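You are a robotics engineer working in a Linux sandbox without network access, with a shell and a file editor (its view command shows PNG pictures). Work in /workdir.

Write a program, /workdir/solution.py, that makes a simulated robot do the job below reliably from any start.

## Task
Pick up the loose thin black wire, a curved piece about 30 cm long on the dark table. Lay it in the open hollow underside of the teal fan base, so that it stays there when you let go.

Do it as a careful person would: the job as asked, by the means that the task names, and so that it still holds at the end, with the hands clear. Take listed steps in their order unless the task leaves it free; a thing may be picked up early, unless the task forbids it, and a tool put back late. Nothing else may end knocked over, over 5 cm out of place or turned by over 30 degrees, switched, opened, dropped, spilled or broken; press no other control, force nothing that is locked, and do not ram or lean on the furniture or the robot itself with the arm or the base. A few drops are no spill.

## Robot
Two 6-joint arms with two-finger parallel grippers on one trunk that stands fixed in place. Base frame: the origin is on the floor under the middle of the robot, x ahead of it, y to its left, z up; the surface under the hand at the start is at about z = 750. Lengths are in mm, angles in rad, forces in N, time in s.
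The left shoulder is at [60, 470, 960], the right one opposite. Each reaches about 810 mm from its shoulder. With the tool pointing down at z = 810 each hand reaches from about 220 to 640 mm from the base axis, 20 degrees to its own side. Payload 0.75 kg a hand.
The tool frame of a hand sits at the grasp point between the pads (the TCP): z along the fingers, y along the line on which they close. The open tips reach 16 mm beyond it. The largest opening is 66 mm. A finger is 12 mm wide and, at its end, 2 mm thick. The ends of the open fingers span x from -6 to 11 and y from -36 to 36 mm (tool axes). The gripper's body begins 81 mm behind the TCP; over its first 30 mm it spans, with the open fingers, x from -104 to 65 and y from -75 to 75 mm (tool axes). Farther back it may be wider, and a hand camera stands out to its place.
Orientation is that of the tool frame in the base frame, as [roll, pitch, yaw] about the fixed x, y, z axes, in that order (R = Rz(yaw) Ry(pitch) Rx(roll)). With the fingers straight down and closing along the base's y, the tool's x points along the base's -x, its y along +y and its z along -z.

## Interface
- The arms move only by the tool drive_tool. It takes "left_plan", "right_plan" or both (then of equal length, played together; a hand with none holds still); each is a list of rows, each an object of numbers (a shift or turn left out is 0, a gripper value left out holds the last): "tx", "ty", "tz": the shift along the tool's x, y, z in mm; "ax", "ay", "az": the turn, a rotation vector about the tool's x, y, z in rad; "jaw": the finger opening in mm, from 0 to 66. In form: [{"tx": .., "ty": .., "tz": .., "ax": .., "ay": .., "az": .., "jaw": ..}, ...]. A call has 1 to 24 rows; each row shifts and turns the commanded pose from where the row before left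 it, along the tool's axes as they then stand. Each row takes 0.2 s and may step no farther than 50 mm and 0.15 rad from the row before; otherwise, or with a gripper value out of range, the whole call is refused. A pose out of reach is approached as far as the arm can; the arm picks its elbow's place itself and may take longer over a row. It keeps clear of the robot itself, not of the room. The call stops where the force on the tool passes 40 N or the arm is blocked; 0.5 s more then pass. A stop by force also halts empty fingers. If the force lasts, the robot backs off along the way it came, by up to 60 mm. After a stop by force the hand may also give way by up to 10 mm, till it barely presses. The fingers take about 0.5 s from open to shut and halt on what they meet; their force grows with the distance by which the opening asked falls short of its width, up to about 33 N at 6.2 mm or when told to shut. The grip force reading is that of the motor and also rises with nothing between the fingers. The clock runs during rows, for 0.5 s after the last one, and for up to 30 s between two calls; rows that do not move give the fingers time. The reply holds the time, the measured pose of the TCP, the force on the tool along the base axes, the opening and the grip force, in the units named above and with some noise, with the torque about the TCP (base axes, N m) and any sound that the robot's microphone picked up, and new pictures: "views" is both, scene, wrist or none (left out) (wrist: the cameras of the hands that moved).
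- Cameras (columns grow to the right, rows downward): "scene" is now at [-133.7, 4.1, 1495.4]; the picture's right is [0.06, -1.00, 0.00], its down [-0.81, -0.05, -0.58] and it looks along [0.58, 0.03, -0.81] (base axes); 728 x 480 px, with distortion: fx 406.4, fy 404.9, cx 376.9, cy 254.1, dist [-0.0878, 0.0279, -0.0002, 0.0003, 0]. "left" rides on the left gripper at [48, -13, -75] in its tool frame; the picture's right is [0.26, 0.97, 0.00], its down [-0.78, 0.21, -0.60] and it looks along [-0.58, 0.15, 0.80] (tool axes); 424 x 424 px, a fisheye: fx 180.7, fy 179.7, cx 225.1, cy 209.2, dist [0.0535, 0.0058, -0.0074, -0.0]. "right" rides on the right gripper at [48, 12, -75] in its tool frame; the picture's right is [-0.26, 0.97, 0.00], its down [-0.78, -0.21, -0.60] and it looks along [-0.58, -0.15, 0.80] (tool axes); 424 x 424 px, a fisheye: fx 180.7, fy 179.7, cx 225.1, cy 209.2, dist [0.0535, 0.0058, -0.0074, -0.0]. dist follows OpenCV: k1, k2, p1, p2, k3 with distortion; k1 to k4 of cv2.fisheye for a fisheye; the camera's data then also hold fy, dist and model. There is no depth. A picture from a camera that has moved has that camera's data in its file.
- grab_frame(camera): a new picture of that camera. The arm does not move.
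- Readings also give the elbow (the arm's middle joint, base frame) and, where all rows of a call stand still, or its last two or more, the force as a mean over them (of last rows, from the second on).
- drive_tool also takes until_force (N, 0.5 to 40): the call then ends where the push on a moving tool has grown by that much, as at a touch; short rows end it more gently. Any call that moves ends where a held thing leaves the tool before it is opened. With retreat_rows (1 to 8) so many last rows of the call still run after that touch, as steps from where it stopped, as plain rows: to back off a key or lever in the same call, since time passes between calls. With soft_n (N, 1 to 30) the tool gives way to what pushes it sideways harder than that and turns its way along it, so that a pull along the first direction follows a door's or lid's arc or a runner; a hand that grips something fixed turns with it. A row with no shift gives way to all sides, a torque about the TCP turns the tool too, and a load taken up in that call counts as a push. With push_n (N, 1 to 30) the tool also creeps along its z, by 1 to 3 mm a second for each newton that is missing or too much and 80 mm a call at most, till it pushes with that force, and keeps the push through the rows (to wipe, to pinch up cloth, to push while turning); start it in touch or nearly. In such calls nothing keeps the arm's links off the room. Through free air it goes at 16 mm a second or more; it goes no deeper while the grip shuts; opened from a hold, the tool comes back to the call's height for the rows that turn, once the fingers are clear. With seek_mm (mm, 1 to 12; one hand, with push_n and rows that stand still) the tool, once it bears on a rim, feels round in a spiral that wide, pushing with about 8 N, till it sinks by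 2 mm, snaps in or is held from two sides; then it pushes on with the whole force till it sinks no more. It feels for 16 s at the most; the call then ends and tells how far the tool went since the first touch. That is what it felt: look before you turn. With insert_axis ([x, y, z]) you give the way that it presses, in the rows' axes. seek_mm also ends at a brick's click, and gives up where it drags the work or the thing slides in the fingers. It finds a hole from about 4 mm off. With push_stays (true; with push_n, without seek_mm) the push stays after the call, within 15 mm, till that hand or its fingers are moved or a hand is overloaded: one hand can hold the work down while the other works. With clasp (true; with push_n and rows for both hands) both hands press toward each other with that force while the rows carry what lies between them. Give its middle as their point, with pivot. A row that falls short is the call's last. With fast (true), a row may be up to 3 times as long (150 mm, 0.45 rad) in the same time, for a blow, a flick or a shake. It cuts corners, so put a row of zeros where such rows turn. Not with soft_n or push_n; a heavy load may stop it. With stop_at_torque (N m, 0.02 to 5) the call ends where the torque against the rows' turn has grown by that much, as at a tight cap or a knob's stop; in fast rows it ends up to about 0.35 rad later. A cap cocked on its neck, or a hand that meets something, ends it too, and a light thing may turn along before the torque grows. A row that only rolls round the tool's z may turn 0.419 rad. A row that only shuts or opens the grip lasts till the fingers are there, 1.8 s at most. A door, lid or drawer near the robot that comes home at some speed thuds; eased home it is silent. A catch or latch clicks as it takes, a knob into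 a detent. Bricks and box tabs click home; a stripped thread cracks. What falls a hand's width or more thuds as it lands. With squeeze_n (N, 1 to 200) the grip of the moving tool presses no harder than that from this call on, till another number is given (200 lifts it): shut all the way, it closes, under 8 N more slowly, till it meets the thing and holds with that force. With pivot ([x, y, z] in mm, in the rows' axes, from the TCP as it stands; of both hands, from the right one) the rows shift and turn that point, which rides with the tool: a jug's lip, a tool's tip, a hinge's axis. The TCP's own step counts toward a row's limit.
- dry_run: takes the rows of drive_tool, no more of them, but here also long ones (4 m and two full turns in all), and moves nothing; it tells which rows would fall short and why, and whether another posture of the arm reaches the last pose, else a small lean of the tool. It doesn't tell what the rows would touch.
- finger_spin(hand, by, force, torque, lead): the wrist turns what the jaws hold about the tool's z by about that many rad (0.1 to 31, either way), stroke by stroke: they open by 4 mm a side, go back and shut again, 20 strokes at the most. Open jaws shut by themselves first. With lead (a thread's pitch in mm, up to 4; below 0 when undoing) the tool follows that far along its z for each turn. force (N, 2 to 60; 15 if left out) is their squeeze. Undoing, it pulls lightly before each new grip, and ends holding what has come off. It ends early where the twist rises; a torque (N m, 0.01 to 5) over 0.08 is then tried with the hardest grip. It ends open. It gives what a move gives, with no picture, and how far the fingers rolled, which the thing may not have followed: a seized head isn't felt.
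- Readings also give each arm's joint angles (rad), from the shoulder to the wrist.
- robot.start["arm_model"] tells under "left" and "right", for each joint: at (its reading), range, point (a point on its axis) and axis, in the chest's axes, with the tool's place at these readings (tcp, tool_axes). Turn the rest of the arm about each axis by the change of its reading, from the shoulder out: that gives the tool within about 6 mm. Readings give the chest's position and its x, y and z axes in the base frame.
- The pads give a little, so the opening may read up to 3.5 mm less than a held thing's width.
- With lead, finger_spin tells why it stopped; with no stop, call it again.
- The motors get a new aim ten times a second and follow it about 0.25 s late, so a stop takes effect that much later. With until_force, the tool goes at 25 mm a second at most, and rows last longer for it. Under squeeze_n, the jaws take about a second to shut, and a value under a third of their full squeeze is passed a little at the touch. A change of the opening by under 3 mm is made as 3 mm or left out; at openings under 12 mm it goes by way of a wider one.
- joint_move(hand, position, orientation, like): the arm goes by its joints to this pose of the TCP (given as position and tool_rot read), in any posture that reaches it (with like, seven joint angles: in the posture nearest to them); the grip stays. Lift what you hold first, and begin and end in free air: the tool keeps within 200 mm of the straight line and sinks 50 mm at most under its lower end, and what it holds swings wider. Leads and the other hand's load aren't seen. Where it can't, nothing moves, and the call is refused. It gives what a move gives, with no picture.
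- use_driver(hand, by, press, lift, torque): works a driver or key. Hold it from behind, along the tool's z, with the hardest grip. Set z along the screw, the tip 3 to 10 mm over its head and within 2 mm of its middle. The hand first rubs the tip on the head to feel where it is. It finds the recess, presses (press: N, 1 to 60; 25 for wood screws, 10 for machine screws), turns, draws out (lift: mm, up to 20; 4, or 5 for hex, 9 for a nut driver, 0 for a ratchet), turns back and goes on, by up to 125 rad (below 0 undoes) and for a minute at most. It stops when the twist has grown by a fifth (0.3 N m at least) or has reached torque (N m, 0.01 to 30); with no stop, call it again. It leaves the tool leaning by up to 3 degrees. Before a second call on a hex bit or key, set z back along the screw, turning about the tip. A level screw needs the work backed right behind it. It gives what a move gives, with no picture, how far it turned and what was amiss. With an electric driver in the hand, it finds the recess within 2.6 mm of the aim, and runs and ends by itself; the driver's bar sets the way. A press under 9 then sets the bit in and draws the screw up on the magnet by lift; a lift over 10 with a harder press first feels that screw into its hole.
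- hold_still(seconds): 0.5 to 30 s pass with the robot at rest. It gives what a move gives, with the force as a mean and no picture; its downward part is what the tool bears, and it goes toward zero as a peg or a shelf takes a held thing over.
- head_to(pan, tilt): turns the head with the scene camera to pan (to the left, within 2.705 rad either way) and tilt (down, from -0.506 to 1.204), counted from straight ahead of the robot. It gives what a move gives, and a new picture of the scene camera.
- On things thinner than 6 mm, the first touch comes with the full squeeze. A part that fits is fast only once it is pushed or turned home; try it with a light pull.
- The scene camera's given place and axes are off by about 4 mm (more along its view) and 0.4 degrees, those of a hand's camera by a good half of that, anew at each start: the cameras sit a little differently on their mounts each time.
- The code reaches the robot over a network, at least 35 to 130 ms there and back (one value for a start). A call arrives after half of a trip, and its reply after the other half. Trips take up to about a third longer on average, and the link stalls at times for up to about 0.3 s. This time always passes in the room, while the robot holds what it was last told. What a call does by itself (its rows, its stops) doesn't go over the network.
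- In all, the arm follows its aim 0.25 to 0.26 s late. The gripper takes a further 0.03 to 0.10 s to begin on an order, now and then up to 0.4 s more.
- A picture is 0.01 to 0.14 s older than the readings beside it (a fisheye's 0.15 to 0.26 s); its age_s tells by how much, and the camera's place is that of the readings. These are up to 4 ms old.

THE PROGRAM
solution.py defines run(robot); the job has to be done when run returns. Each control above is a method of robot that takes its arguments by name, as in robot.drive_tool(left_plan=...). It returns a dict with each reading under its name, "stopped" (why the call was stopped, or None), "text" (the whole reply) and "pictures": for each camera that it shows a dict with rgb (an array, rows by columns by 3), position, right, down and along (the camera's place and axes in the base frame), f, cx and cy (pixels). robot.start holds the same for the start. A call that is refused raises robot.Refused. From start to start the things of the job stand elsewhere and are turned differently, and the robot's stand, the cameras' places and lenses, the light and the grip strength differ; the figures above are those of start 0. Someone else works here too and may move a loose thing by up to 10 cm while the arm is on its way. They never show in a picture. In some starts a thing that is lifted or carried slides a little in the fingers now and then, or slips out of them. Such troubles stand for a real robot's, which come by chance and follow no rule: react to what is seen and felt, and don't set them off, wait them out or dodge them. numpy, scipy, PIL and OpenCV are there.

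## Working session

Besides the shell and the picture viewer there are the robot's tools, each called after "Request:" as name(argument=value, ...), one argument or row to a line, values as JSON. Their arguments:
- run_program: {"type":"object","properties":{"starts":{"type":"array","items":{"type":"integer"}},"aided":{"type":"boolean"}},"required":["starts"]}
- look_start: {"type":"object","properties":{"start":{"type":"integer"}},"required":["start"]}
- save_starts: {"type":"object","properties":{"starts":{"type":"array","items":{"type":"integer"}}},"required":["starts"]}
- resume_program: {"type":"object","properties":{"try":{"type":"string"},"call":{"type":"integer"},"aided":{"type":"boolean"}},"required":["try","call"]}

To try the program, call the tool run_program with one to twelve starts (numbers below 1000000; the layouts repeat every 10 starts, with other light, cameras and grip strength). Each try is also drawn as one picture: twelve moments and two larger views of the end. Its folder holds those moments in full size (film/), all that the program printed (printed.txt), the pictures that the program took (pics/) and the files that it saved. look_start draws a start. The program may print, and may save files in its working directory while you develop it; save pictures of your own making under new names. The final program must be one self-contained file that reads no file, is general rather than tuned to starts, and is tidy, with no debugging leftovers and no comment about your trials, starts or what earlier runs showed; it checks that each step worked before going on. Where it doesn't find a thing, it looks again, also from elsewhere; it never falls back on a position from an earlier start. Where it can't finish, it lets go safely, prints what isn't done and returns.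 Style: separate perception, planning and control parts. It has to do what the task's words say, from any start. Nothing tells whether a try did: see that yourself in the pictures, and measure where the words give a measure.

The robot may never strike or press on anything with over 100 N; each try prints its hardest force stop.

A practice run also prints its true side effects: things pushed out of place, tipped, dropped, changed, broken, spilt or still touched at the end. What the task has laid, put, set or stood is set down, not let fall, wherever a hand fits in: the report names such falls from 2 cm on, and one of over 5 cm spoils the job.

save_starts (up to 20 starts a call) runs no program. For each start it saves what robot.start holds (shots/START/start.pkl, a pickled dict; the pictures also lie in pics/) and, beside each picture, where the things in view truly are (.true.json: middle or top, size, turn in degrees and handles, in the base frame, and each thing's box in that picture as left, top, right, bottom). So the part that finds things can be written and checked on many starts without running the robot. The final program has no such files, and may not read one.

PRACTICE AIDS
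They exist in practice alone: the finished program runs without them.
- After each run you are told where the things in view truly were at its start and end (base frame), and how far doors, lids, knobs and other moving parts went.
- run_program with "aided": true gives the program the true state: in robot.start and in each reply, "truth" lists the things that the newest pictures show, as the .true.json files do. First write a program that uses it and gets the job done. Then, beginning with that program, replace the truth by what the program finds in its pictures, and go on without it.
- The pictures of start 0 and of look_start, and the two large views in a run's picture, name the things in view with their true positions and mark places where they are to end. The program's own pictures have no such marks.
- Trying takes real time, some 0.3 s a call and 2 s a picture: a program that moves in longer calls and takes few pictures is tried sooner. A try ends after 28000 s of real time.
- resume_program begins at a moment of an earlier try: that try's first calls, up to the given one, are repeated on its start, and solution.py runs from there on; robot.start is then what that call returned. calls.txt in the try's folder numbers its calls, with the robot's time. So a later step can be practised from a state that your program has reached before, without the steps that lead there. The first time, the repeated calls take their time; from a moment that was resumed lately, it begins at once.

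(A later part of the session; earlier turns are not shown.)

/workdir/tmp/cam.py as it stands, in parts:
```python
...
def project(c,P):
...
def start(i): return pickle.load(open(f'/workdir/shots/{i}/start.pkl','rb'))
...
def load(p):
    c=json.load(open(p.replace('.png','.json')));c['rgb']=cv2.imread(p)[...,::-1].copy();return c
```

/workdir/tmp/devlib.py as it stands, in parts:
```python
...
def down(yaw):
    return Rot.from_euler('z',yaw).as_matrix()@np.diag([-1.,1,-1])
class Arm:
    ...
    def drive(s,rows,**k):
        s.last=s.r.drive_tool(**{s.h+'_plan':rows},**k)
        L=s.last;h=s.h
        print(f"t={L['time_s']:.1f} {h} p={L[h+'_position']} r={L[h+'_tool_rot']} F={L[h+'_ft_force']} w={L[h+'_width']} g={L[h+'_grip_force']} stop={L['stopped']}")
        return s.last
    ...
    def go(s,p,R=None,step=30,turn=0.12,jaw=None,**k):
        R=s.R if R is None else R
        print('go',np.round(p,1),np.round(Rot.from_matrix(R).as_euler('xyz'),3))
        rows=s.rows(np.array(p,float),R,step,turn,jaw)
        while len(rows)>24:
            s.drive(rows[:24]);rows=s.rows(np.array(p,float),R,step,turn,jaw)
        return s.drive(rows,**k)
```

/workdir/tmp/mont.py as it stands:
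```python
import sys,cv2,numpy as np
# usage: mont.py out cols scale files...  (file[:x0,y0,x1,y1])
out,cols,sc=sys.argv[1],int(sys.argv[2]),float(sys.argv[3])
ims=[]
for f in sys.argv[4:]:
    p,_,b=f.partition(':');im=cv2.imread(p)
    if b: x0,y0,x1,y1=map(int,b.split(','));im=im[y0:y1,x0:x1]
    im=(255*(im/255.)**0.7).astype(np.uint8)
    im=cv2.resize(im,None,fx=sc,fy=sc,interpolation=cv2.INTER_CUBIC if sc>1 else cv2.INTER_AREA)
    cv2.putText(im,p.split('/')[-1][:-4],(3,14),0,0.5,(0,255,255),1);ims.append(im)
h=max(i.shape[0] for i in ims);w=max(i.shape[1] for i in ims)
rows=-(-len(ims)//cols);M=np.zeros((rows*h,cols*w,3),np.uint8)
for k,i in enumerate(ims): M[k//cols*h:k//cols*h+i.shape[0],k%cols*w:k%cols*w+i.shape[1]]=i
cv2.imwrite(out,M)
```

Request:
run_program(
  starts=[0],
  aided=true,
)

```text
start 0: the program ran to its end; ended at 40 s after 25 calls; force stops 0; side effects: black wire is still touched; picture: runs/006_start0/film.png
truly, at the start (base frame, mm): black wire middle [250.0, 233.0, 751.0]; fan base middle [562.0, 151.0, 785.0], turned -7.0 degrees; yellow screwdriver middle [574.0, -418.0, 758.0], turned -51.0 degrees; capacitor middle [619.0, -442.0, 761.0], turned -14.0 degrees; insulating tape middle [490.0, 610.0, 759.0], turned -90.0 degrees; pliers middle [321.0, 642.0, 758.0], turned 0.0 degrees; guard nut middle [703.0, -525.0, 757.0], turned -90.0 degrees; yellow motor lead middle [698.0, -333.0, 758.0]; bottom plate middle [721.0, -642.0, 798.0], turned -83.0 degrees; rear guard middle [704.0, -687.0, 815.0], turned -90.0 degrees
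truly, at the end (base frame, mm): black wire middle [255.0, 171.0, 1139.0]; fan base middle [562.0, 151.0, 785.0], turned -7.0 degrees; yellow screwdriver middle [574.0, -418.0, 758.0], turned -51.0 degrees; capacitor middle [619.0, -442.0, 761.0], turned -14.0 degrees; capacitor lead middle [678.0, -436.0, 755.0]; capacitor lead middle [679.0, -454.0, 755.0]; swing knob middle [616.0, -185.0, 758.0], turned -95.0 degrees; white motor lead middle [700.0, -334.0, 762.0]; yellow motor lead middle [698.0, -333.0, 758.0]; red motor lead middle [708.0, -336.0, 758.0]; guard nut middle [703.0, -525.0, 757.0], turned -90.0 degrees
truly, parts that move: high key slides from 0 (shut) to 6 (open) mm: -0 at the start, -0 to -0 on the way, -0 at the end
0, 1140.0], 'corners': [[275.0, 182.0, 1059.0], [272.0, 188.0, 1136.0], [227.0, 178.0, 1149.0], [256.0, 138.0, 1073.0]], 'top_z': 1214.0}]
go [ 260  170 1240] [ 3.142  0.    -1.571]
t=25.7 left p=[255.3, 178.7, 1229.4] r=[-3.112, 0.005, -2.658] F=[-5.9, 9.7, -12.4] w=0.0 g=26.3 stop=None
t=27.2 left p=[255.3, 178.6, 1229.4] r=[-3.11, 0.005, -2.658] F=[-5.0, 8.5, -9.9] w=0.0 g=25.7 stop=None
[{'name': 'black wire', 'centre': [254.0, 175.0, 1140.0], 'corners': [[274.0, 186.0, 1059.0], [269.0, 191.0, 1136.0], [229.0, 169.0, 1149.0], [268.0, 139.0, 1073.0]], 'top_z': 1213.0}]
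go [ 260  170 1240] [ 3.142  0.    -0.785]
t=28.6 left p=[256.6, 178.1, 1229.0] r=[-3.11, 0.0, -2.246] F=[-11.0, 17.0, -22.5] w=0.0 g=25.8 stop=None
t=30.2 left p=[256.6, 178.0, 1229.3] r=[-3.11, -0.002, -2.246] F=[-9.8, 16.1, -20.5] w=0.0 g=26.0 stop=None
[{'name': 'black wire', 'centre': [256.0, 174.0, 1140.0], 'corners': [[271.0, 192.0, 1058.0], [264.0, 195.0, 1136.0], [236.0, 158.0, 1149.0], [284.0, 146.0, 1073.0]], 'top_z': 1213.0}]
go [ 260  170 1240] [ 3.142  0.    -0.   ]
t=31.6 left p=[257.1, 177.5, 1229.3] r=[-3.108, -0.011, -1.888] F=[-5.9, 11.7, -13.1] w=0.0 g=25.6 stop=None
t=33.2 left p=[257.0, 177.4, 1229.4] r=[-3.108, -0.011, -1.888] F=[-6.2, 9.8, -12.1] w=0.0 g=25.6 stop=None
[{'name': 'black wire', 'centre': [258.0, 173.0, 1140.0], 'corners': [[293.0, 156.0, 1073.0], [264.0, 194.0, 1058.0], [257.0, 195.0, 1136.0], [244.0, 151.0, 1149.0]], 'top_z': 1214.0}]
go [ 260  170 1240] [-3.142  0.    -1.92 ]
t=34.0 left p=[257.0, 177.4, 1229.4] r=[-3.108, -0.011, -1.888] F=[-6.2, 9.0, -11.5] w=0.0 g=25.4 stop=None
go [ 260  170 1240] [3.142 0.    2.356]
t=35.7 left p=[256.4, 174.9, 1229.0] r=[-3.108, 0.004, -2.541] F=[-9.2, 13.6, -17.3] w=0.0 g=25.8 stop=None
t=37.3 left p=[256.6, 174.4, 1228.6] r=[-3.11, 0.004, -2.545] F=[-10.3, 15.1, -20.7] w=0.0 g=26.4 stop=None
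[{'name': 'black wire', 'centre': [255.0, 171.0, 1139.0], 'corners': [[275.0, 184.0, 1058.0], [269.0, 189.0, 1135.0], [231.0, 162.0, 1148.0], [273.0, 137.0, 1072.0]], 'top_z': 1213.0}]
go [ 260  170 1240] [-3.142  0.     1.571]
t=38.7 left p=[256.7, 173.8, 1228.6] r=[-3.11, 0.009, -2.944] F=[-8.9, 11.9, -16.5] w=0.0 g=25.8 stop=None
t=40.3 left p=[256.8, 173.8, 1228.7] r=[-3.11, 0.009, -2.944] F=[-8.2, 10.4, -14.6] w=0.0 g=25.8 stop=None
[{'name': 'black wire', 'centre': [255.0, 171.0, 1139.0], 'corners': [[277.0, 176.0, 1058.0], [274.0, 182.0, 1135.0], [229.0, 173.0, 1148.0], [258.0, 133.0, 1072.0]], 'top_z': 1213.0}]
```

```bash
cd /workdir/runs/006_start0; grep -E "^(t=|go|stopp|dict)" printed.txt | head -32 | cut -c1-220; ls pics | grep png | tr '\n' ' '; cd /workdir;  python3 tmp/mont.py tmp/m1.png 3 0.8 $(ls runs/006_start0/pics/*scene.png | sed -n '3,8p')
```

```text
go [ 380 -400 1050] [3.142 0.    3.142]
t=1.2 right p=[383.6, -401.9, 1040.1] r=[-3.133, -0.019, -3.141] F=[7.4, 0.6, -4.2] w=65.9 g=0.1 stop=None
go [231. 233. 901.] [-3.142  0.    -2.164]
t=3.8 left p=[232.5, 234.8, 904.6] r=[-3.128, 0.003, -2.164] F=[1.2, -0.9, 6.0] w=29.9 g=0.0 stop=None
go [231. 233. 811.] [-3.142  0.    -2.164]
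t=5.1 left p=[231.7, 231.5, 814.0] r=[-3.138, 0.005, -2.166] F=[1.1, -4.0, 6.4] w=29.9 g=0.1 stop=None
go [231. 233. 781.] [-3.142  0.    -2.164]
t=6.1 left p=[231.2, 231.4, 778.9] r=[-3.14, 0.004, -2.166] F=[3.1, -2.6, 6.1] w=29.9 g=0.0 stop=None
t=7.9 left p=[231.5, 231.7, 766.8] r=[3.141, 0.005, -2.164] F=[-1.4, 1.8, 0.4] w=30.2 g=0.1 stop=stopped in row 6 (left hand): the force on the tool changed by as much as was asked; the commanded pose now lies on the row
t=10.7 left p=[231.9, 231.1, 766.7] r=[-3.136, 0.005, -2.166] F=[-1.7, 4.9, 8.8] w=0.0 g=26.1 stop=None
go [241.9 231.1 826.7] [-3.136  0.005 -2.166]
t=12.7 left p=[236.8, 236.3, 815.9] r=[3.117, 0.017, -2.166] F=[-1.6, 1.6, -10.7] w=0.0 g=25.9 stop=None
go [ 236.8  236.3 1015.9] [ 3.117  0.017 -2.166]
t=15.3 left p=[237.1, 238.0, 1015.6] r=[3.117, 0.017, -2.162] F=[1.3, -0.5, -8.8] w=0.0 g=26.3 stop=None
go [ 260  170 1240] [3.142 0.    3.142]
t=18.1 left p=[254.5, 182.2, 1229.4] r=[-3.112, 0.014, -3.039] F=[-10.2, 15.7, -21.7] w=0.0 g=25.8 stop=None
go [ 260  170 1240] [3.142 0.    3.142]
t=20.3 left p=[254.5, 180.8, 1230.3] r=[-3.112, 0.012, -3.053] F=[-9.4, 14.8, -19.8] w=0.0 g=25.5 stop=None
t=21.9 left p=[254.5, 180.7, 1230.4] r=[-3.112, 0.012, -3.053] F=[-5.1, 9.0, -10.1] w=0.0 g=26.1 stop=None
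go [ 260  170 1240] [-3.142  0.    -2.356]
t=22.9 left p=[254.6, 178.8, 1229.6] r=[-3.114, 0.01, -2.943] F=[-5.6, 9.0, -11.3] w=0.0 g=26.2 stop=None
t=24.5 left p=[254.5, 178.7, 1229.6] r=[-3.114, 0.01, -2.943] F=[-3.7, 8.2, -8.7] w=0.0 g=25.5 stop=None
go [ 260  170 1240] [ 3.142  0.    -1.571]
t=25.7 left p=[255.3, 178.7, 1229.4] r=[-3.112, 0.005, -2.658] F=[-5.9, 9.7, -12.4] w=0.0 g=26.3 stop=None
t=27.2 left p=[255.3, 178.6, 1229.4] r=[-3.11, 0.005, -2.658] F=[-5.0, 8.5, -9.9] w=0.0 g=25.7 stop=None
go [ 260  170 1240] [ 3.142  0.    -0.785]
t=28.6 left p=[256.6, 178.1, 1229.0] r=[-3.11, 0.0, -2.246] F=[-11.0, 17.0, -22.5] w=0.0 g=25.8 stop=None
t=30.2 left p=[256.6, 178.0, 1229.3] r=[-3.11, -0.002, -2.246] F=[-9.8, 16.1, -20.5] w=0.0 g=26.0 stop=None
go [ 260  170 1240] [ 3.142  0.    -0.   ]
t=31.6 left p=[257.1, 177.5, 1229.3] r=[-3.108, -0.011, -1.888] F=[-5.9, 11.7, -13.1] w=0.0 g=25.6 stop=None
t=33.2 left p=[257.0, 177.4, 1229.4] r=[-3.108, -0.011, -1.888] F=[-6.2, 9.8, -12.1] w=0.0 g=25.6 stop=None
go [ 260  170 1240] [-3.142  0.    -1.92 ]
000_left.png 000_right.png 000_scene.png 002_left.png 002_scene.png 004_left.png 005_left.png 005_scene.png 006_left.png 007_left.png 007_scene.png 008_left.png 008_scene.png 010_scene.png 012_left.png 012_scene.png 014_left.png 014_scene.png 016_left.png 016_scene.png 018_left.png 018_scene.png 020_left.png 020_scene.png 023_left.png 023_scene.png 025_left.png 025_scene.png 
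```

View /workdir/tmp/m1.png

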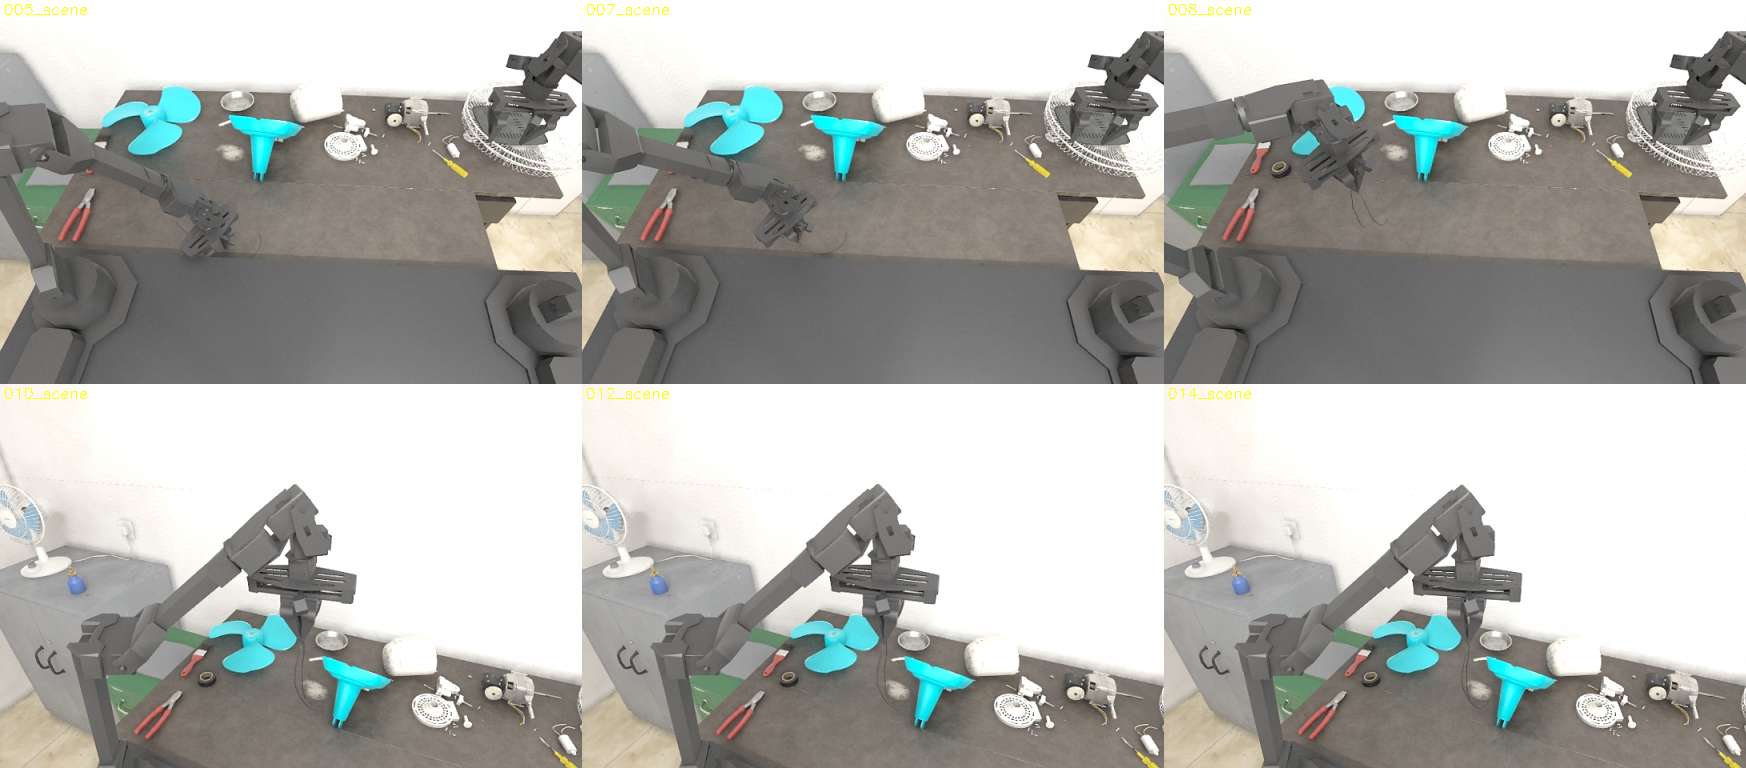

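```bash
cd /workdir; sed -n 1,12p runs/006_start0/calls.txt; cat tmp/devlib.py > solution.py; cat >> solution.py <<'E'
def run(robot):
    L=Arm(robot,'left');Rr=Arm(robot,'right')
    P=[300,190,1100]
    L.go(P,down(0),step=20)
    r=robot.head_to(pan=0.38,tilt=0.6)
    for y in (0,45,90,135,180,225,270):
        L.go(P,down(np.radians(y)))
        L.drive([{}]*5,views='both')
        print([t for t in L.last['truth'] if 'wire' in t['name']])
    print(L.last['text'])
E
```

```text
1 1.2 s drive_tool
2 3.8 s drive_tool
3 5.1 s drive_tool
4 6.1 s drive_tool
5 7.9 s drive_tool
6 10.7 s drive_tool
7 12.7 s drive_tool
8 15.3 s drive_tool
9 18.1 s drive_tool
10 19.4 s head_to
11 20.3 s drive_tool
12 21.9 s drive_tool
```

Request:
resume_program(
  try="006_start0",
  call=8,
  aided=true,
)

```text
start 0: the program ran to its end; ended at 39 s after 16 calls; force stops 0; side effects: black wire is still touched; picture: runs/007_start0/film.png
truly, at the start (base frame, mm): black wire middle [250.0, 233.0, 751.0]; fan base middle [562.0, 151.0, 785.0], turned -7.0 degrees; yellow screwdriver middle [574.0, -418.0, 758.0], turned -51.0 degrees; capacitor middle [619.0, -442.0, 761.0], turned -14.0 degrees; insulating tape middle [490.0, 610.0, 759.0], turned -90.0 degrees; pliers middle [321.0, 642.0, 758.0], turned 0.0 degrees; guard nut middle [703.0, -525.0, 757.0], turned -90.0 degrees; yellow motor lead middle [698.0, -333.0, 758.0]; bottom plate middle [721.0, -642.0, 798.0], turned -83.0 degrees; rear guard middle [704.0, -687.0, 815.0], turned -90.0 degrees
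truly, at the end (base frame, mm): black wire middle [308.0, 190.0, 1006.0]; fan base middle [562.0, 151.0, 785.0], turned -7.0 degrees; yellow screwdriver middle [574.0, -418.0, 758.0], turned -51.0 degrees; capacitor middle [619.0, -442.0, 761.0], turned -14.0 degrees; capacitor lead middle [678.0, -436.0, 755.0]; capacitor lead middle [679.0, -454.0, 755.0]; swing knob middle [616.0, -185.0, 758.0], turned -95.0 degrees; white motor lead middle [700.0, -334.0, 762.0]; yellow motor lead middle [698.0, -333.0, 758.0]; guard nut middle [703.0, -525.0, 757.0], turned -90.0 degrees
truly, parts that move: high key slides from 0 (shut) to 6 (open) mm: -0 at the start, -0 to -0 on the way, -0 at the end
5, -0.944] F=[7.1, -8.2, 5.3] w=0.0 g=25.8 stop=None
t=32.0 left p=[302.1, 189.1, 1097.4] r=[3.136, 0.007, -0.944] F=[5.8, -8.0, 4.1] w=0.0 g=25.7 stop=None
[{'name': 'black wire', 'centre': [306.0, 188.0, 1008.0], 'corners': [[340.0, 206.0, 941.0], [293.0, 207.0, 927.0], [288.0, 201.0, 1004.0], [315.0, 163.0, 1017.0]], 'top_z': 1081.0}]
go [ 300  190 1100] [ 3.142  0.    -0.   ]
t=33.0 left p=[302.4, 189.7, 1097.0] r=[3.136, 0.007, -0.942] F=[7.0, -9.7, 7.7] w=0.0 g=26.2 stop=None
t=34.6 left p=[302.6, 189.8, 1096.1] r=[3.136, 0.007, -0.939] F=[8.3, -10.4, 8.1] w=0.0 g=26.1 stop=None
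[{'name': 'black wire', 'centre': [306.0, 188.0, 1006.0], 'corners': [[340.0, 206.0, 940.0], [293.0, 207.0, 925.0], [288.0, 201.0, 1003.0], [316.0, 164.0, 1016.0]], 'top_z': 1080.0}]
go [ 300  190 1100] [3.142 0.    0.785]
t=35.4 left p=[303.4, 190.5, 1095.9] r=[3.136, 0.007, -0.936] F=[7.8, -9.6, 7.7] w=0.0 g=25.3 stop=None
t=37.1 left p=[303.3, 190.7, 1095.8] r=[3.136, 0.007, -0.936] F=[6.3, -7.2, 3.6] w=0.0 g=25.9 stop=None
[{'name': 'black wire', 'centre': [307.0, 189.0, 1006.0], 'corners': [[341.0, 207.0, 940.0], [294.0, 208.0, 925.0], [289.0, 202.0, 1003.0], [316.0, 165.0, 1016.0]], 'top_z': 1080.0}]
go [ 300  190 1100] [3.142 0.    1.571]
t=37.9 left p=[304.2, 191.8, 1096.0] r=[3.131, 0.007, -0.929] F=[1.5, -2.7, -1.4] w=0.0 g=25.6 stop=None
t=39.4 left p=[304.2, 191.9, 1096.2] r=[3.129, 0.007, -0.929] F=[2.1, -3.5, -0.9] w=0.0 g=26.0 stop=None
[{'name': 'black wire', 'centre': [308.0, 190.0, 1006.0], 'corners': [[341.0, 208.0, 940.0], [294.0, 209.0, 925.0], [290.0, 203.0, 1003.0], [317.0, 166.0, 1016.0]], 'top_z': 1080.0}]
time_s: 39.4
left_position: [304.2, 191.9, 1096.2]
left_tool_rot: [3.129, 0.007, -0.929]
left_ft_force: [2.1, -3.5, -0.9]
left_mean force: [1.38, -3.06, -1.49]
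left_ft_torque: [-0.17, -0.26, 0.01]
left_width: 0.0
left_grip_force: 26.0
left_joint angles: [0.845, 0.049, 0.0, 1.391, 0.01, 1.709, 3.058]
left_elbow: [109.0, 415.0, 1256.9]
right_position: [383.6, -401.5, 1041.6]
right_tool_rot: [-3.131, -0.014, -3.14]
right_ft_force: [0.0, -1.2, 0.5]
right_mean force: [-0.24, -0.05, 0.03]
right_ft_torque: [0.03, 0.04, 0.01]
right_width: 65.9
right_grip_force: 0.0
right_joint angles: [0.213, -0.082, 0.0, 1.728, -0.007, 1.513, 0.211]
right_elbow: [93.9, -462.9, 1263.8]
left joints allow a turn about the tool's z of: [6.109, 0.0]
chest position: [0.0, -0.0, 959.9]
chest axes: [[1.0, 0.0, 0.0], [0.0, 1.0, 0.0], [0.0, 0.0, 1.0]]
head pan, tilt: [0.379, 0.602]
```

```bash
cd /workdir; grep -E "^(t=|go|stopp|dict)" runs/007_start0/printed.txt | head -12 | cut -c1-150; ls runs/007_start0/pics | grep scene.png | tr '\n' ' '; cat > tmp/m1.py <<'E'
from cam import *
import glob
ims=[]
for f in sorted(glob.glob('../runs/007_start0/pics/*scene.png'))[-8:-3]:
    c=load(f);uv=project(c,[300,190,1110]).astype(int)
    im=c['rgb'][uv[1]-130:uv[1]+100,uv[0]-65:uv[0]+65]
    ims.append(cv2.resize((255*(im/255.)**.7).astype(np.uint8),None,fx=3,fy=3,interpolation=cv2.INTER_CUBIC))
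cv2.imwrite('m1.png',np.hstack(ims)[...,::-1])
E
cd tmp; python3 m1.py
```

```text
go [ 300  190 1100] [3.142 0.    3.142]
t=17.7 left p=[297.8, 192.9, 1110.4] r=[-3.112, 0.012, -3.141] F=[-11.8, 11.6, -10.7] w=0.0 g=25.4 stop=None
go [ 300  190 1100] [3.142 0.    3.142]
t=19.8 left p=[300.4, 190.2, 1102.5] r=[-3.138, 0.007, 3.14] F=[-3.9, 6.2, -3.2] w=0.0 g=25.9 stop=None
t=21.3 left p=[300.5, 190.0, 1102.3] r=[-3.138, 0.007, 3.14] F=[-4.9, 6.2, -2.6] w=0.0 g=25.7 stop=None
go [ 300  190 1100] [-3.142  0.    -2.356]
t=23.3 left p=[300.2, 189.4, 1098.6] r=[3.131, 0.0, -2.36] F=[-10.3, 12.7, -11.7] w=0.0 g=26.1 stop=None
t=24.9 left p=[300.5, 189.1, 1099.1] r=[3.131, 0.0, -2.36] F=[-10.1, 11.8, -11.1] w=0.0 g=25.8 stop=None
go [ 300  190 1100] [ 3.142  0.    -1.571]
t=26.9 left p=[301.5, 187.7, 1098.1] r=[-3.14, 0.003, -1.573] F=[3.5, -3.9, 4.2] w=0.0 g=25.6 stop=None
t=28.5 left p=[301.4, 187.7, 1097.9] r=[-3.14, 0.003, -1.573] F=[3.4, -2.9, 3.3] w=0.0 g=26.0 stop=None
go [ 300  190 1100] [ 3.142  0.    -0.785]
011_scene.png 013_scene.png 015_scene.png 017_scene.png 019_scene.png 021_scene.png 023_scene.png 025_scene.png 027_scene.png 
```

View /workdir/tmp/m1.png

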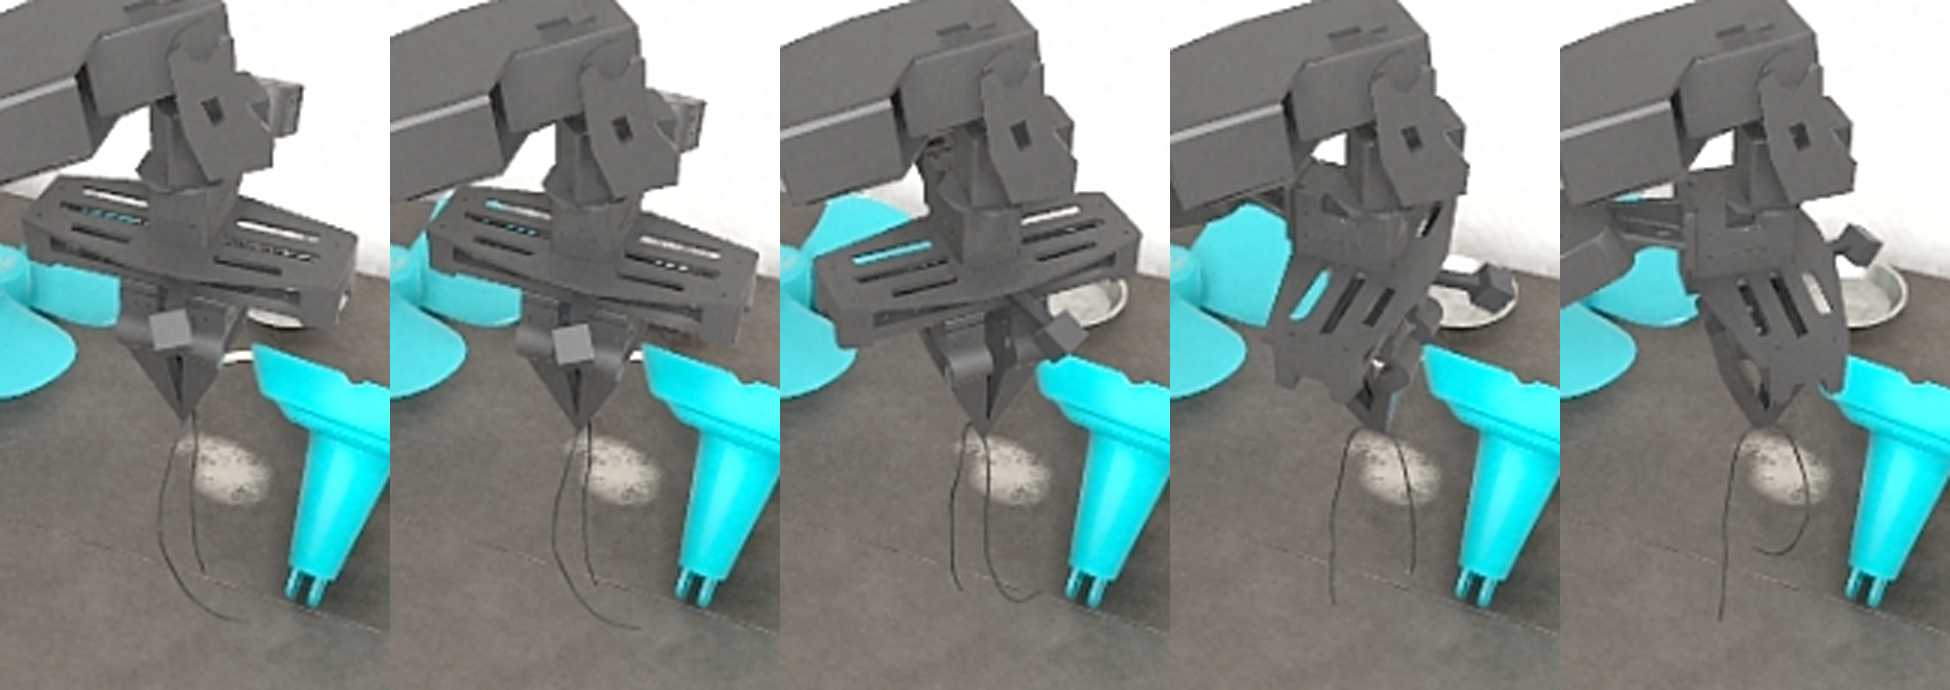

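```bash
cd /workdir/tmp; cat > geo.py <<'E'
import numpy as np
from scipy.spatial.transform import Rotation as Rot
TILT=np.radians(44)
def ring(a,b,n,x0,z,k=48):
    th=np.linspace(0,2*np.pi,k,endpoint=False)
    c,s=np.cos(th),np.sin(th);r=(np.abs(c)**n+np.abs(s)**n)**(-1/n)
    return np.stack([x0+a*r*c,b*r*s,np.full(k,float(z))],-1)
A=np.array([[np.cos(TILT),0,-np.sin(TILT)],[0,1,0],[np.sin(TILT),0,np.cos(TILT)]])
def local(P): return np.asarray(P)@A+[0,0,785]
def base_cloud():
    R=[ring(119,95,5.7,0,87.5,72),ring(113,87,5.7,0,71,60),ring(106,79,5.7,0,55,60),ring(90,62,3,0,44,48)]
    g=np.array([[x,y,44] for x in np.arange(-70,80,14) for y in np.arange(-42,43,14)])
    sw=np.array([[x,y,70] for x in (46,60,74) for y in np.arange(-52,53,13)])
    return local(np.vstack(R+[g,sw]))
BOXES=np.array([[-6,8,-7,7,-5,16],[-10,12,-20,20,-25,-5],[-16,18,-36,36,-81,-25],[-34,34,-75,75,-108,-81],[38,62,-25,0,-88,-63],[-106,-30,-24,24,-140,-92],[-32,32,-32,32,-220,-108]],float)
def clearance(p,R,cloud):
    q=np.einsum('nkj,nji->nki',cloud[None]-p[:,None],R)
    out=[]
    for b in BOXES:
        d=np.maximum(b[0::2]-q,q-b[1::2])
        out.append((np.linalg.norm(np.maximum(d,0),axis=-1)+np.minimum(d.max(-1),0)).min(1))
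    return np.array(out).T
def ik(p,R,S):
    L1,L2,L3=305.9,300.,199.7
    W=p-L3*R[:,:,2]-S
    q1=np.arctan2(W[:,1],W[:,0]);r=np.hypot(W[:,0],W[:,1]);h=W[:,2];D=np.hypot(r,h)
    e=np.arctan2(r,h)
    a=e-np.arccos(np.clip((L1**2+D**2-L2**2)/(2*L1*D),-1,1));b=e+np.arccos(np.clip((L2**2+D**2-L1**2)/(2*L2*D),-1,1))
    fx=np.stack([np.sin(b)*np.cos(q1),np.sin(b)*np.sin(q1),np.cos(b)],1);fy=np.stack([-np.sin(q1),np.cos(q1),0*q1],1)
    z=R[:,:,2];ax=np.cross(fx,z);q6=np.arctan2(np.linalg.norm(ax,axis=1),(fx*z).sum(1));ax/=np.linalg.norm(ax,axis=1,keepdims=True)
    q5=np.arctan2((np.cross(fy,ax)*fx).sum(1),(fy*ax).sum(1));q7=np.arctan2((np.cross(ax,R[:,:,1])*z).sum(1),(ax*R[:,:,1]).sum(1))
    return np.stack([q1,a-0.196,b-a+0.196,q5,q6,q7,D],1)
def orient(tilt,az,yaw):
    tilt,az,yaw=np.broadcast_arrays(*map(np.atleast_1d,(tilt,az,yaw)))
    lean=Rot.from_rotvec(np.stack([-np.sin(az)*tilt,np.cos(az)*tilt,0*az],1))
    return (lean*Rot.from_euler('z',yaw)).as_matrix()@np.diag([-1.,1,-1])
LAY={0:(562,151,-7),1:(535,103,172),2:(474,188,-176),3:(547,140,-176),4:(544,145,-11),5:(481,188,166),6:(476,138,-7),7:(428,46,83),8:(473,180,-89),9:(516,193,3)}
def toworld(P,b):
    return np.asarray(P,float)@Rot.from_euler('z',b[2],degrees=True).as_matrix().T+[b[0],b[1],0]
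if __name__=='__main__':
    S=np.array([60,470,960.])
    print(ik(np.array([[304.6,213.8,766.2]]),Rot.from_euler('xyz',[[-3.131,0,-2.094]]).as_matrix(),S))
    G=np.array([(t,a,y) for t in range(10,71,10) for a in range(60,200,12) for y in range(0,360,15)])
    R=orient(*np.radians(G.T))
    for k in (0,4):
        b=LAY[k];cl=toworld(base_cloud(),b)
        for tip in [(60,0,815),(60,40,815),(80,40,825),(30,40,845),(110,40,785),(110,0,785),(85,60,800),(60,0,845),(90,0,830)]:
            p=toworld(tip,b)-16*R[:,:,2];q=ik(p,R,S)
            ok=(q[:,6]<598)&(q[:,1]<1.19)&(np.abs(q[:,5])<2.95)&(q[:,4]>0.25)
            if not ok.any(): print(k,tip,'none');continue
            c=clearance(p[ok],R[ok],cl);s=c[:,3:].min(1);s=np.minimum(s,c[:,1:3].min(1)+10);i=s.argmax()
            print(k,tip,G[ok][i],np.round(c[i]),np.round(q[ok][i],2))
E
time python3 geo.py
```

```text
[[-8.10247703e-01  4.21219332e-01  2.09697573e+00  5.21078757e-03
   6.13244698e-01 -1.86208644e+00  3.52234017e+02]]
0 (60, 0, 815) [ 20 168   0] [13. 16. 18.  6.  5. 67.  5.] [-5.700e-01  1.000e+00  7.500e-01  1.400e-01  1.060e+00 -6.100e-01
  5.827e+02]
0 (60, 40, 815) [ 20 108 345] [13. 15. -1.  4.  3. 60. 20.] [-3.8000e-01  1.0400e+00  6.8000e-01 -2.9000e-01  1.2100e+00 -4.0000e-02
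  5.8797e+02]
0 (80, 40, 825) [ 20 180 345] [21. 31. 19. 18. 17. 85. 26.] [-5.1000e-01  1.0500e+00  6.2000e-01  1.8000e-01  1.1700e+00 -3.0000e-01
  5.9228e+02]
0 (30, 40, 845) [ 10  96 180] [15. 22.  8. 13. 54. 19. 38.] [-4.300e-01  1.020e+00  5.800e-01 -1.500e-01  1.450e+00  2.720e+00
  5.947e+02]
0 (110, 40, 785) [ 30 132 300] [ 0.  1. 10. -1. -1. 64.  2.] [-3.7000e-01  1.0900e+00  7.3000e-01 -3.0000e-01  8.7000e-01  8.2000e-01
  5.8407e+02]
0 (110, 0, 785) [ 30 168  15] [-1. -2. 10.  3.  3. 67.  2.] [-5.5000e-01  1.1500e+00  6.1000e-01  2.2000e-01  9.0000e-01 -9.0000e-01
  5.9325e+02]
0 (85, 60, 800) [ 20 192 345] [ 1.  8.  3.  5.  7. 68. 21.] [-5.0000e-01  1.1200e+00  5.6000e-01  2.4000e-01  1.2000e+00 -3.0000e-01
  5.9591e+02]
0 (60, 0, 845) [ 30  96 345] [34. 38. 30. 12.  9. 79. 33.] [-3.8000e-01  1.0800e+00  5.5000e-01 -4.8000e-01  1.2900e+00 -3.0000e-02
  5.9661e+02]
0 (90, 0, 830) [ 30 120 330] [22. 35. 39. 19. 26. 91. 35.] [-4.1000e-01  1.0500e+00  6.6000e-01 -3.5000e-01  1.0300e+00  2.3000e-01
  5.8991e+02]
4 (60, 0, 815) [ 20 108 330] [13. 21. 25.  7. 12. 80. 23.] [-4.7000e-01  1.0300e+00  6.9000e-01 -2.6000e-01  1.1800e+00  1.2000e-01
  5.8715e+02]
4 (60, 40, 815) [ 10 120 330] [13. 21.  9. 15. 12. 76. 30.] [-4.6000e-01  1.1000e+00  5.2000e-01 -1.0000e-01  1.3700e+00  7.0000e-02
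  5.9787e+02]
4 (80, 40, 825) [ 20 192 345] [21. 33. 24. 21. 19. 90. 31.] [-5.7000e-01  1.0600e+00  6.0000e-01  2.6000e-01  1.2400e+00 -3.6000e-01
  5.9385e+02]
4 (30, 40, 845) [ 20  72 135] [15. 19.  4. 16. 69. 22. 41.] [-3.9000e-01  1.0300e+00  6.0000e-01 -3.5000e-01  1.4900e+00 -2.7200e+00
  5.9369e+02]
4 (110, 40, 785) [ 30 192  15] [-1.  1.  9.  3.  3. 59.  9.] [-5.9000e-01  1.1600e+00  6.0000e-01  4.3000e-01  1.0500e+00 -1.0000e+00
  5.9383e+02]
4 (110, 0, 785) [ 30 120 300] [-1.  1.  8.  8.  7. 83. 27.] [-4.4000e-01  1.1600e+00  5.8000e-01 -3.5000e-01  9.8000e-01  7.4000e-01
  5.9451e+02]
4 (85, 60, 800) [ 20 192 330] [ 1. 10.  2. 14.  6. 75. 22.] [-5.3000e-01  1.0700e+00  6.7000e-01  2.5000e-01  1.1600e+00 -8.0000e-02
  5.8923e+02]
4 (60, 0, 845) [ 40  84 330] [34. 38. 21. 12. 11. 75. 31.] [-3.4000e-01  1.0900e+00  6.0000e-01 -7.0000e-01  1.3300e+00  3.1000e-01
  5.9383e+02]
4 (90, 0, 830) [ 20 144 330] [24. 42. 47. 22. 27. 99. 37.] [-5.3000e-01  1.0900e+00  5.2000e-01 -4.0000e-02  1.1800e+00  0.0000e+00
  5.9782e+02]
real	0m5.237s
user	0m4.933s
sys	0m0.262s
```

```bash
cd /workdir; cat > tmp/devplan.py <<'E'
S=np.array([60,470,960.])
G=np.array([(0,0,y) for y in range(0,360,15)]+[(t,a,y) for t in range(10,61,10) for a in range(0,360,15) for y in range(0,360,15)])
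RG=orient(*np.radians(G.T))
def plan(b,tips,want=25):
    cl=toworld(base_cloud(),b);out=[];prev=None
    for tip in tips[::-1]:
        p=toworld(tip,b)-16*RG[:,:,2];q=ik(p,RG,S)
        ok=np.where((q[:,6]<597)&(q[:,1]<1.17)&(np.abs(q[:,5])<2.7)&(q[:,4]>0.3)&(q[:,4]<1.95)&(np.abs(q[:,3])<1.3))[0]
        c=clearance(p[ok],RG[ok],cl[::2]);s=np.minimum(c[:,3:].min(1),c[:,1:3].min(1)+10)
        cost=-np.minimum(s,want)+(0.1*G[ok,0]+1.5*np.abs(q[ok,5]) if prev is None else 8*np.abs(q[ok,3:6]-prev[3:6]).sum(1))
        i=cost.argmin();prev=q[ok[i]];out.append((p[ok[i]],RG[ok[i]]));print(tip,G[ok[i]],np.round(c[i]),np.round(prev,2))
    return out[::-1]
def tolocal(P,b):
    return (np.asarray(P,float)-[b[0],b[1],0])@Rot.from_euler('z',b[2],degrees=True).as_matrix()
def report(tag,r,b):
    for t in r.get('truth',[]):
        if t['name']=='black wire': print('WIRE',tag,np.round(tolocal(t['centre'],b)).tolist(),np.round(tolocal(t['corners'],b)).astype(int).tolist(),t['top_z'])
def run(robot):
    T={t['name']:t for t in robot.start['truth']}
    L=Arm(robot,'left');Rr=Arm(robot,'right')
    b=(*T['fan base']['centre'][:2],T['fan base']['yaw'])
    Rr.go([380,-400,1050],down(0))
    g=np.array(T['black wire']['corners'][0])+np.array([-83,-138,0])
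    yaw=np.radians(56)
    L.go(g+[0,0,300],down(yaw),jaw=30)
    L.go(g+[0,0,60],down(yaw))
    L.go(g+[0,0,30],down(yaw))
    L.drive([{'tz':3}]*10,until_force=4)
    L.drive([{'jaw':0}]*5,push_n=3)
    L.go(L.p+[10,0,60],step=10)
    L.go([L.p[0],L.p[1],1110],step=30)
    P=plan(b,TIPS)
    L.go(*P[0],step=20)
    for k,(p,R) in enumerate(P[1:]):
        L.go(p,R,step=8,turn=.06,views='both');report(k,L.last,b)
    L.drive([{'jaw':15}]*6,views='both');report('open',L.last,b)
    for p,R in P[-2:0:-1]: L.go(p,R,step=15)
    L.drive([{'jaw':60}]*3,views='both');report('end',L.last,b)
E
cat > tmp/mk.sh <<'E'
cd /workdir; (cat tmp/devlib.py; sed '/^if __name__/,$d' tmp/geo.py; echo "TIPS=$1"; cat tmp/devplan.py) > solution.py
E
sh tmp/mk.sh "[(50,0,1090),(50,0,960),(50,0,900),(60,10,860),(75,25,822)]"
```

```text
(no output)
```

Request:
run_program(
  starts=[3,0],
  aided=true,
)

```text
start 3: the program ran to its end; ended at 43 s after 18 calls; force stops 0; side effects: none; picture: runs/008_start3/film.png
truly, at the start (base frame, mm): black wire middle [300.0, 183.0, 751.0]; fan base middle [547.0, 140.0, 785.0], turned -176.0 degrees; speed switch middle [460.0, 138.0, 789.0], turned -176.0 degrees
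truly, at the end (base frame, mm): black wire middle [455.0, 138.0, 778.0]; fan base middle [547.0, 140.0, 785.0], turned -176.0 degrees; speed switch middle [460.0, 138.0, 789.0], turned -176.0 degrees; high key middle [471.0, 166.0, 770.0], slid to -0.0 (shut 0.0, open 6.0); yellow screwdriver middle [624.0, -468.0, 758.0], turned -51.0 degrees; motor cowl middle [831.0, -46.0, 811.0], turned 29.0 degrees; front cover middle [678.0, -144.0, 765.0], turned -74.0 degrees; capacitor middle [669.0, -492.0, 761.0], turned -14.0 degrees; swing knob middle [666.0, -235.0, 758.0], turned -95.0 degrees
truly, parts that move: low key slides from 0 (shut) to 6 (open) mm: -0 at the start, -0 to -0 on the way, -0 at the end; medium key slides from 0 (shut) to 6 (open) mm: -0 at the start, -0 to -0 on the way, -0 at the end; high key slides from 0 (shut) to 6 (open) mm: -0 at the start, -0 to -0 on the way, -0 at the end
000e-01  6.5000e-01  1.2300e+00  8.0000e-02  1.1100e+00  5.0000e-02
  5.2717e+02]
(50, 0, 900) [ 10 165 315] [ 68.  58.  47.  77. 120.  93. 111.] [-6.8000e-01  6.1000e-01  1.1600e+00  8.0000e-02  1.2100e+00  9.0000e-02
  5.3743e+02]
(50, 0, 960) [ 20 150 315] [ 73.  81.  91. 136. 151. 159. 172.] [-6.7000e-01  4.3000e-01  1.2900e+00  6.0000e-02  1.0800e+00  1.0000e-01
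  5.1803e+02]
(50, 0, 1090) [ 30 150 315] [173. 190. 206. 254. 244. 284. 284.] [-6.8000e-01  3.1000e-01  1.1000e+00  8.0000e-02  1.2200e+00  9.0000e-02
  5.4467e+02]
go [ 490.2  140.5 1103.9] [2.993 0.504 2.318]
t=24.1 left p=[487.6, 143.9, 1114.2] r=[2.998, 0.51, 2.334] F=[-15.7, 11.4, -8.8] w=0.0 g=17.0 stop=None
go [492.4 139.2 975. ] [3.048 0.337 2.34 ]
t=28.4 left p=[496.6, 136.2, 982.4] r=[3.046, 0.356, 2.332] F=[2.9, -3.0, 7.4] w=0.0 g=17.0 stop=None
WIRE 0 [48.0, -2.0, 888.0] [[36, 5, 896], [51, -19, 895], [81, 19, 816], [81, 19, 816]] 967.0
go [494.4 137.2 915.8] [3.054 0.151 2.35 ]
t=30.8 left p=[494.0, 140.5, 909.9] r=[3.056, 0.139, 2.347] F=[-17.6, 15.1, -3.4] w=0.0 g=16.7 stop=None
WIRE 1 [62.0, -14.0, 826.0] [[46, -3, 880], [55, -47, 829], [103, 4, 760], [81, 19, 799]] 894.0
go [485.2 126.6 875.8] [3.054 0.151 2.35 ]
t=32.5 left p=[487.0, 124.2, 880.3] r=[3.054, 0.155, 2.348] F=[4.2, -3.1, 6.1] w=0.0 g=17.2 stop=None
WIRE 2 [81.0, -3.0, 799.0] [[53, 13, 850], [68, -21, 811], [130, 1, 759], [135, 25, 762]] 865.0
go [471.2 110.5 837.8] [3.054 0.151 2.35 ]
t=34.3 left p=[472.8, 110.7, 838.8] r=[3.054, 0.155, 2.349] F=[3.8, -2.6, 5.2] w=0.0 g=17.6 stop=None
WIRE 3 [95.0, -8.0, 779.0] [[68, 24, 815], [81, -35, 779], [117, -15, 757], [125, 31, 764]] 823.0
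t=36.4 left p=[472.3, 110.4, 836.5] r=[3.056, 0.155, 2.349] F=[3.2, -2.0, 4.7] w=15.0 g=0.1 stop=None
WIRE open [92.0, -4.0, 778.0] [[60, 35, 807], [77, -26, 785], [110, -25, 758], [126, 30, 766]] 815.0
go [485.2 126.6 875.8] [3.054 0.151 2.35 ]
t=37.6 left p=[478.5, 129.9, 848.1] r=[3.053, 0.101, 2.349] F=[-1.9, 0.8, -9.8] w=15.0 g=0.0 stop=None
go [494.4 137.2 915.8] [3.054 0.151 2.35 ]
t=39.3 left p=[493.7, 135.3, 914.6] r=[3.052, 0.148, 2.351] F=[-0.7, 0.8, -9.8] w=15.0 g=0.1 stop=None
go [492.4 139.2 975. ] [3.048 0.337 2.34 ]
t=40.9 left p=[493.4, 140.1, 982.0] r=[3.049, 0.344, 2.342] F=[18.5, -15.6, 3.2] w=15.0 g=0.0 stop=None
t=42.5 left p=[494.0, 139.7, 982.6] r=[3.049, 0.351, 2.342] F=[18.2, -14.8, 2.9] w=59.8 g=0.0 stop=None
WIRE end [92.0, -4.0, 778.0] [[60, 35, 807], [77, -26, 785], [110, -25, 758], [126, 30, 766]] 815.0

start 0: the program ran to its end; ended at 40 s after 18 calls; force stops 2, the hardest at 40 N; side effects: fan base is still touched; picture: runs/008_start0/film.png
truly, at the start (base frame, mm): black wire middle [250.0, 233.0, 751.0]; fan base middle [562.0, 151.0, 785.0], turned -7.0 degrees; yellow screwdriver middle [574.0, -418.0, 758.0], turned -51.0 degrees; capacitor middle [619.0, -442.0, 761.0], turned -14.0 degrees; insulating tape middle [490.0, 610.0, 759.0], turned -90.0 degrees; pliers middle [321.0, 642.0, 758.0], turned 0.0 degrees; guard nut middle [703.0, -525.0, 757.0], turned -90.0 degrees; yellow motor lead middle [698.0, -333.0, 758.0]; bottom plate middle [721.0, -642.0, 798.0], turned -83.0 degrees; rear guard middle [704.0, -687.0, 815.0], turned -90.0 degrees
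truly, at the end (base frame, mm): black wire middle [658.0, 165.0, 784.0]; fan base middle [562.0, 153.0, 787.0], turned -11.0 degrees; speed switch middle [647.0, 139.0, 792.0], turned -11.0 degrees; low key middle [635.0, 148.0, 773.0], slid to -0.0 (shut 0.0, open 6.0); medium key middle [633.0, 130.0, 774.0], slid to -0.0 (shut 0.0, open 6.0); high key middle [631.0, 112.0, 775.0], slid to -0.0 (shut 0.0, open 6.0); swing link middle [728.0, 296.0, 751.0], turned -65.0 degrees; motor cowl middle [781.0, 4.0, 811.0], turned 29.0 degrees; steel screw dish middle [825.0, 285.0, 760.0], turned -90.0 degrees; front cover middle [628.0, -94.0, 765.0], turned -74.0 degrees; tilt joint middle [724.0, -133.0, 762.0], turned 89.0 degrees; yellow screwdriver middle [574.0, -418.0, 758.0], turned -51.0 degrees; wing bolt middle [690.0, -184.0, 755.0], turned -16.0 degrees; swing knob middle [616.0, -185.0, 758.0], turned -95.0 degrees; capacitor middle [619.0, -442.0, 761.0], turned -14.0 degrees; fan propeller middle [714.0, 548.0, 776.0], turned -50.0 degrees
truly, parts that move: high key slides from 0 (shut) to 6 (open) mm: -0 at the start, -0 to -0 on the way, -0 at the end; low key slides from 0 (shut) to 6 (open) mm: -0 at the start, -0 to -0 on the way, -0 at the end; off key slides from 0 (shut) to 6 (open) mm: -0 at the start, -0 to -0 on the way, -0 at the end; medium key slides from 0 (shut) to 6 (open) mm: -0 at the start, -0 to -0 on the way, -0 at the end
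01  1.3600e+00 -1.9000e-01
  5.9082e+02]
(50, 0, 1090) [ 60 105   0] [166. 161. 154. 147. 186. 217. 195.] [-2.8000e-01  6.3000e-01  8.4000e-01 -9.4000e-01  1.1700e+00 -1.2000e-01
  5.7514e+02]
go [ 608.   158.3 1098. ] [-2.11   0.226 -3.013]
t=20.6 left p=[608.0, 159.0, 1106.9] r=[-2.091, 0.22, -3.004] F=[-27.1, 6.3, -7.8] w=0.0 g=26.6 stop=None
go [611.6 157.2 970.3] [-2.269  0.    -3.142]
t=24.8 left p=[614.3, 157.2, 973.1] r=[-2.266, 0.009, 3.14] F=[-24.6, 7.5, -2.1] w=0.0 g=26.2 stop=None
WIRE 0 [48.0, -5.0, 888.0] [[67, 3, 886], [23, 2, 900], [49, -48, 828], [49, -48, 828]] 961.0
go [611.6 155.2 912.3] [-2.443  0.    -3.142]
t=27.1 left p=[612.3, 154.9, 911.7] r=[-2.438, -0.004, 3.136] F=[-22.5, 7.5, 0.7] w=0.0 g=26.1 stop=None
WIRE 1 [55.0, 3.0, 832.0] [[81, -56, 791], [65, 34, 813], [26, 4, 858], [81, -56, 791]] 898.0
go [622.8 163.9 872.3] [-2.443  0.    -3.142]
t=28.9 left p=[620.6, 161.0, 874.3] r=[-2.448, 0.007, 3.138] F=[9.9, -3.8, 4.5] w=0.0 g=25.6 stop=None
WIRE 2 [66.0, 14.0, 808.0] [[76, -59, 785], [76, 57, 803], [36, 21, 830], [76, -59, 785]] 860.0
go [636.8 171.4 837. ] [-2.89   0.244  2.911]
t=31.3 left p=[637.7, 173.3, 833.8] r=[-2.882, 0.234, 2.923] F=[12.3, -4.3, 4.1] w=0.0 g=26.7 stop=None
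WIRE 3 [82.0, 26.0, 788.0] [[101, 71, 793], [59, 51, 798], [72, -56, 784], [72, -56, 784]] 819.0
t=33.7 left p=[636.8, 173.1, 832.3] r=[-2.882, 0.23, 2.923] F=[6.6, -3.0, 0.7] w=15.1 g=0.1 stop=None
WIRE open [85.0, 24.0, 788.0] [[103, 68, 790], [87, 67, 786], [72, -55, 786], [72, -55, 786]] 818.0
go [622.8 163.9 872.3] [-2.443  0.    -3.142]
t=35.3 left p=[619.5, 164.8, 848.4] r=[-2.47, -0.023, 3.129] F=[31.9, -10.9, -5.8] w=15.1 g=0.1 stop=None
go [611.6 155.2 912.3] [-2.443  0.    -3.142]
t=36.4 left p=[619.0, 164.1, 861.3] r=[-2.457, -0.012, 3.133] F=[10.7, -2.8, 4.4] w=15.1 g=0.1 stop=stopped in row 2 (left hand): the force on the tool passed its limit at 40 N (the readings are from after the stop); the commanded pose is now the measured one
go [611.6 157.2 970.3] [-2.269  0.    -3.142]
t=37.8 left p=[613.5, 164.2, 871.9] r=[-2.416, -0.043, 3.136] F=[-27.6, 10.0, 0.3] w=15.1 g=0.1 stop=stopped in row 4 (left hand): the force on the tool passed its limit at 40 N (the readings are from after the stop); the commanded pose is now the measured one
t=40.4 left p=[613.5, 163.8, 872.2] r=[-2.414, -0.044, 3.136] F=[-2.3, 0.5, -0.5] w=59.8 g=0.1 stop=None
WIRE end [94.0, 26.0, 784.0] [[105, 67, 779], [87, 70, 785], [80, -53, 795], [80, -53, 795]] 811.0
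```

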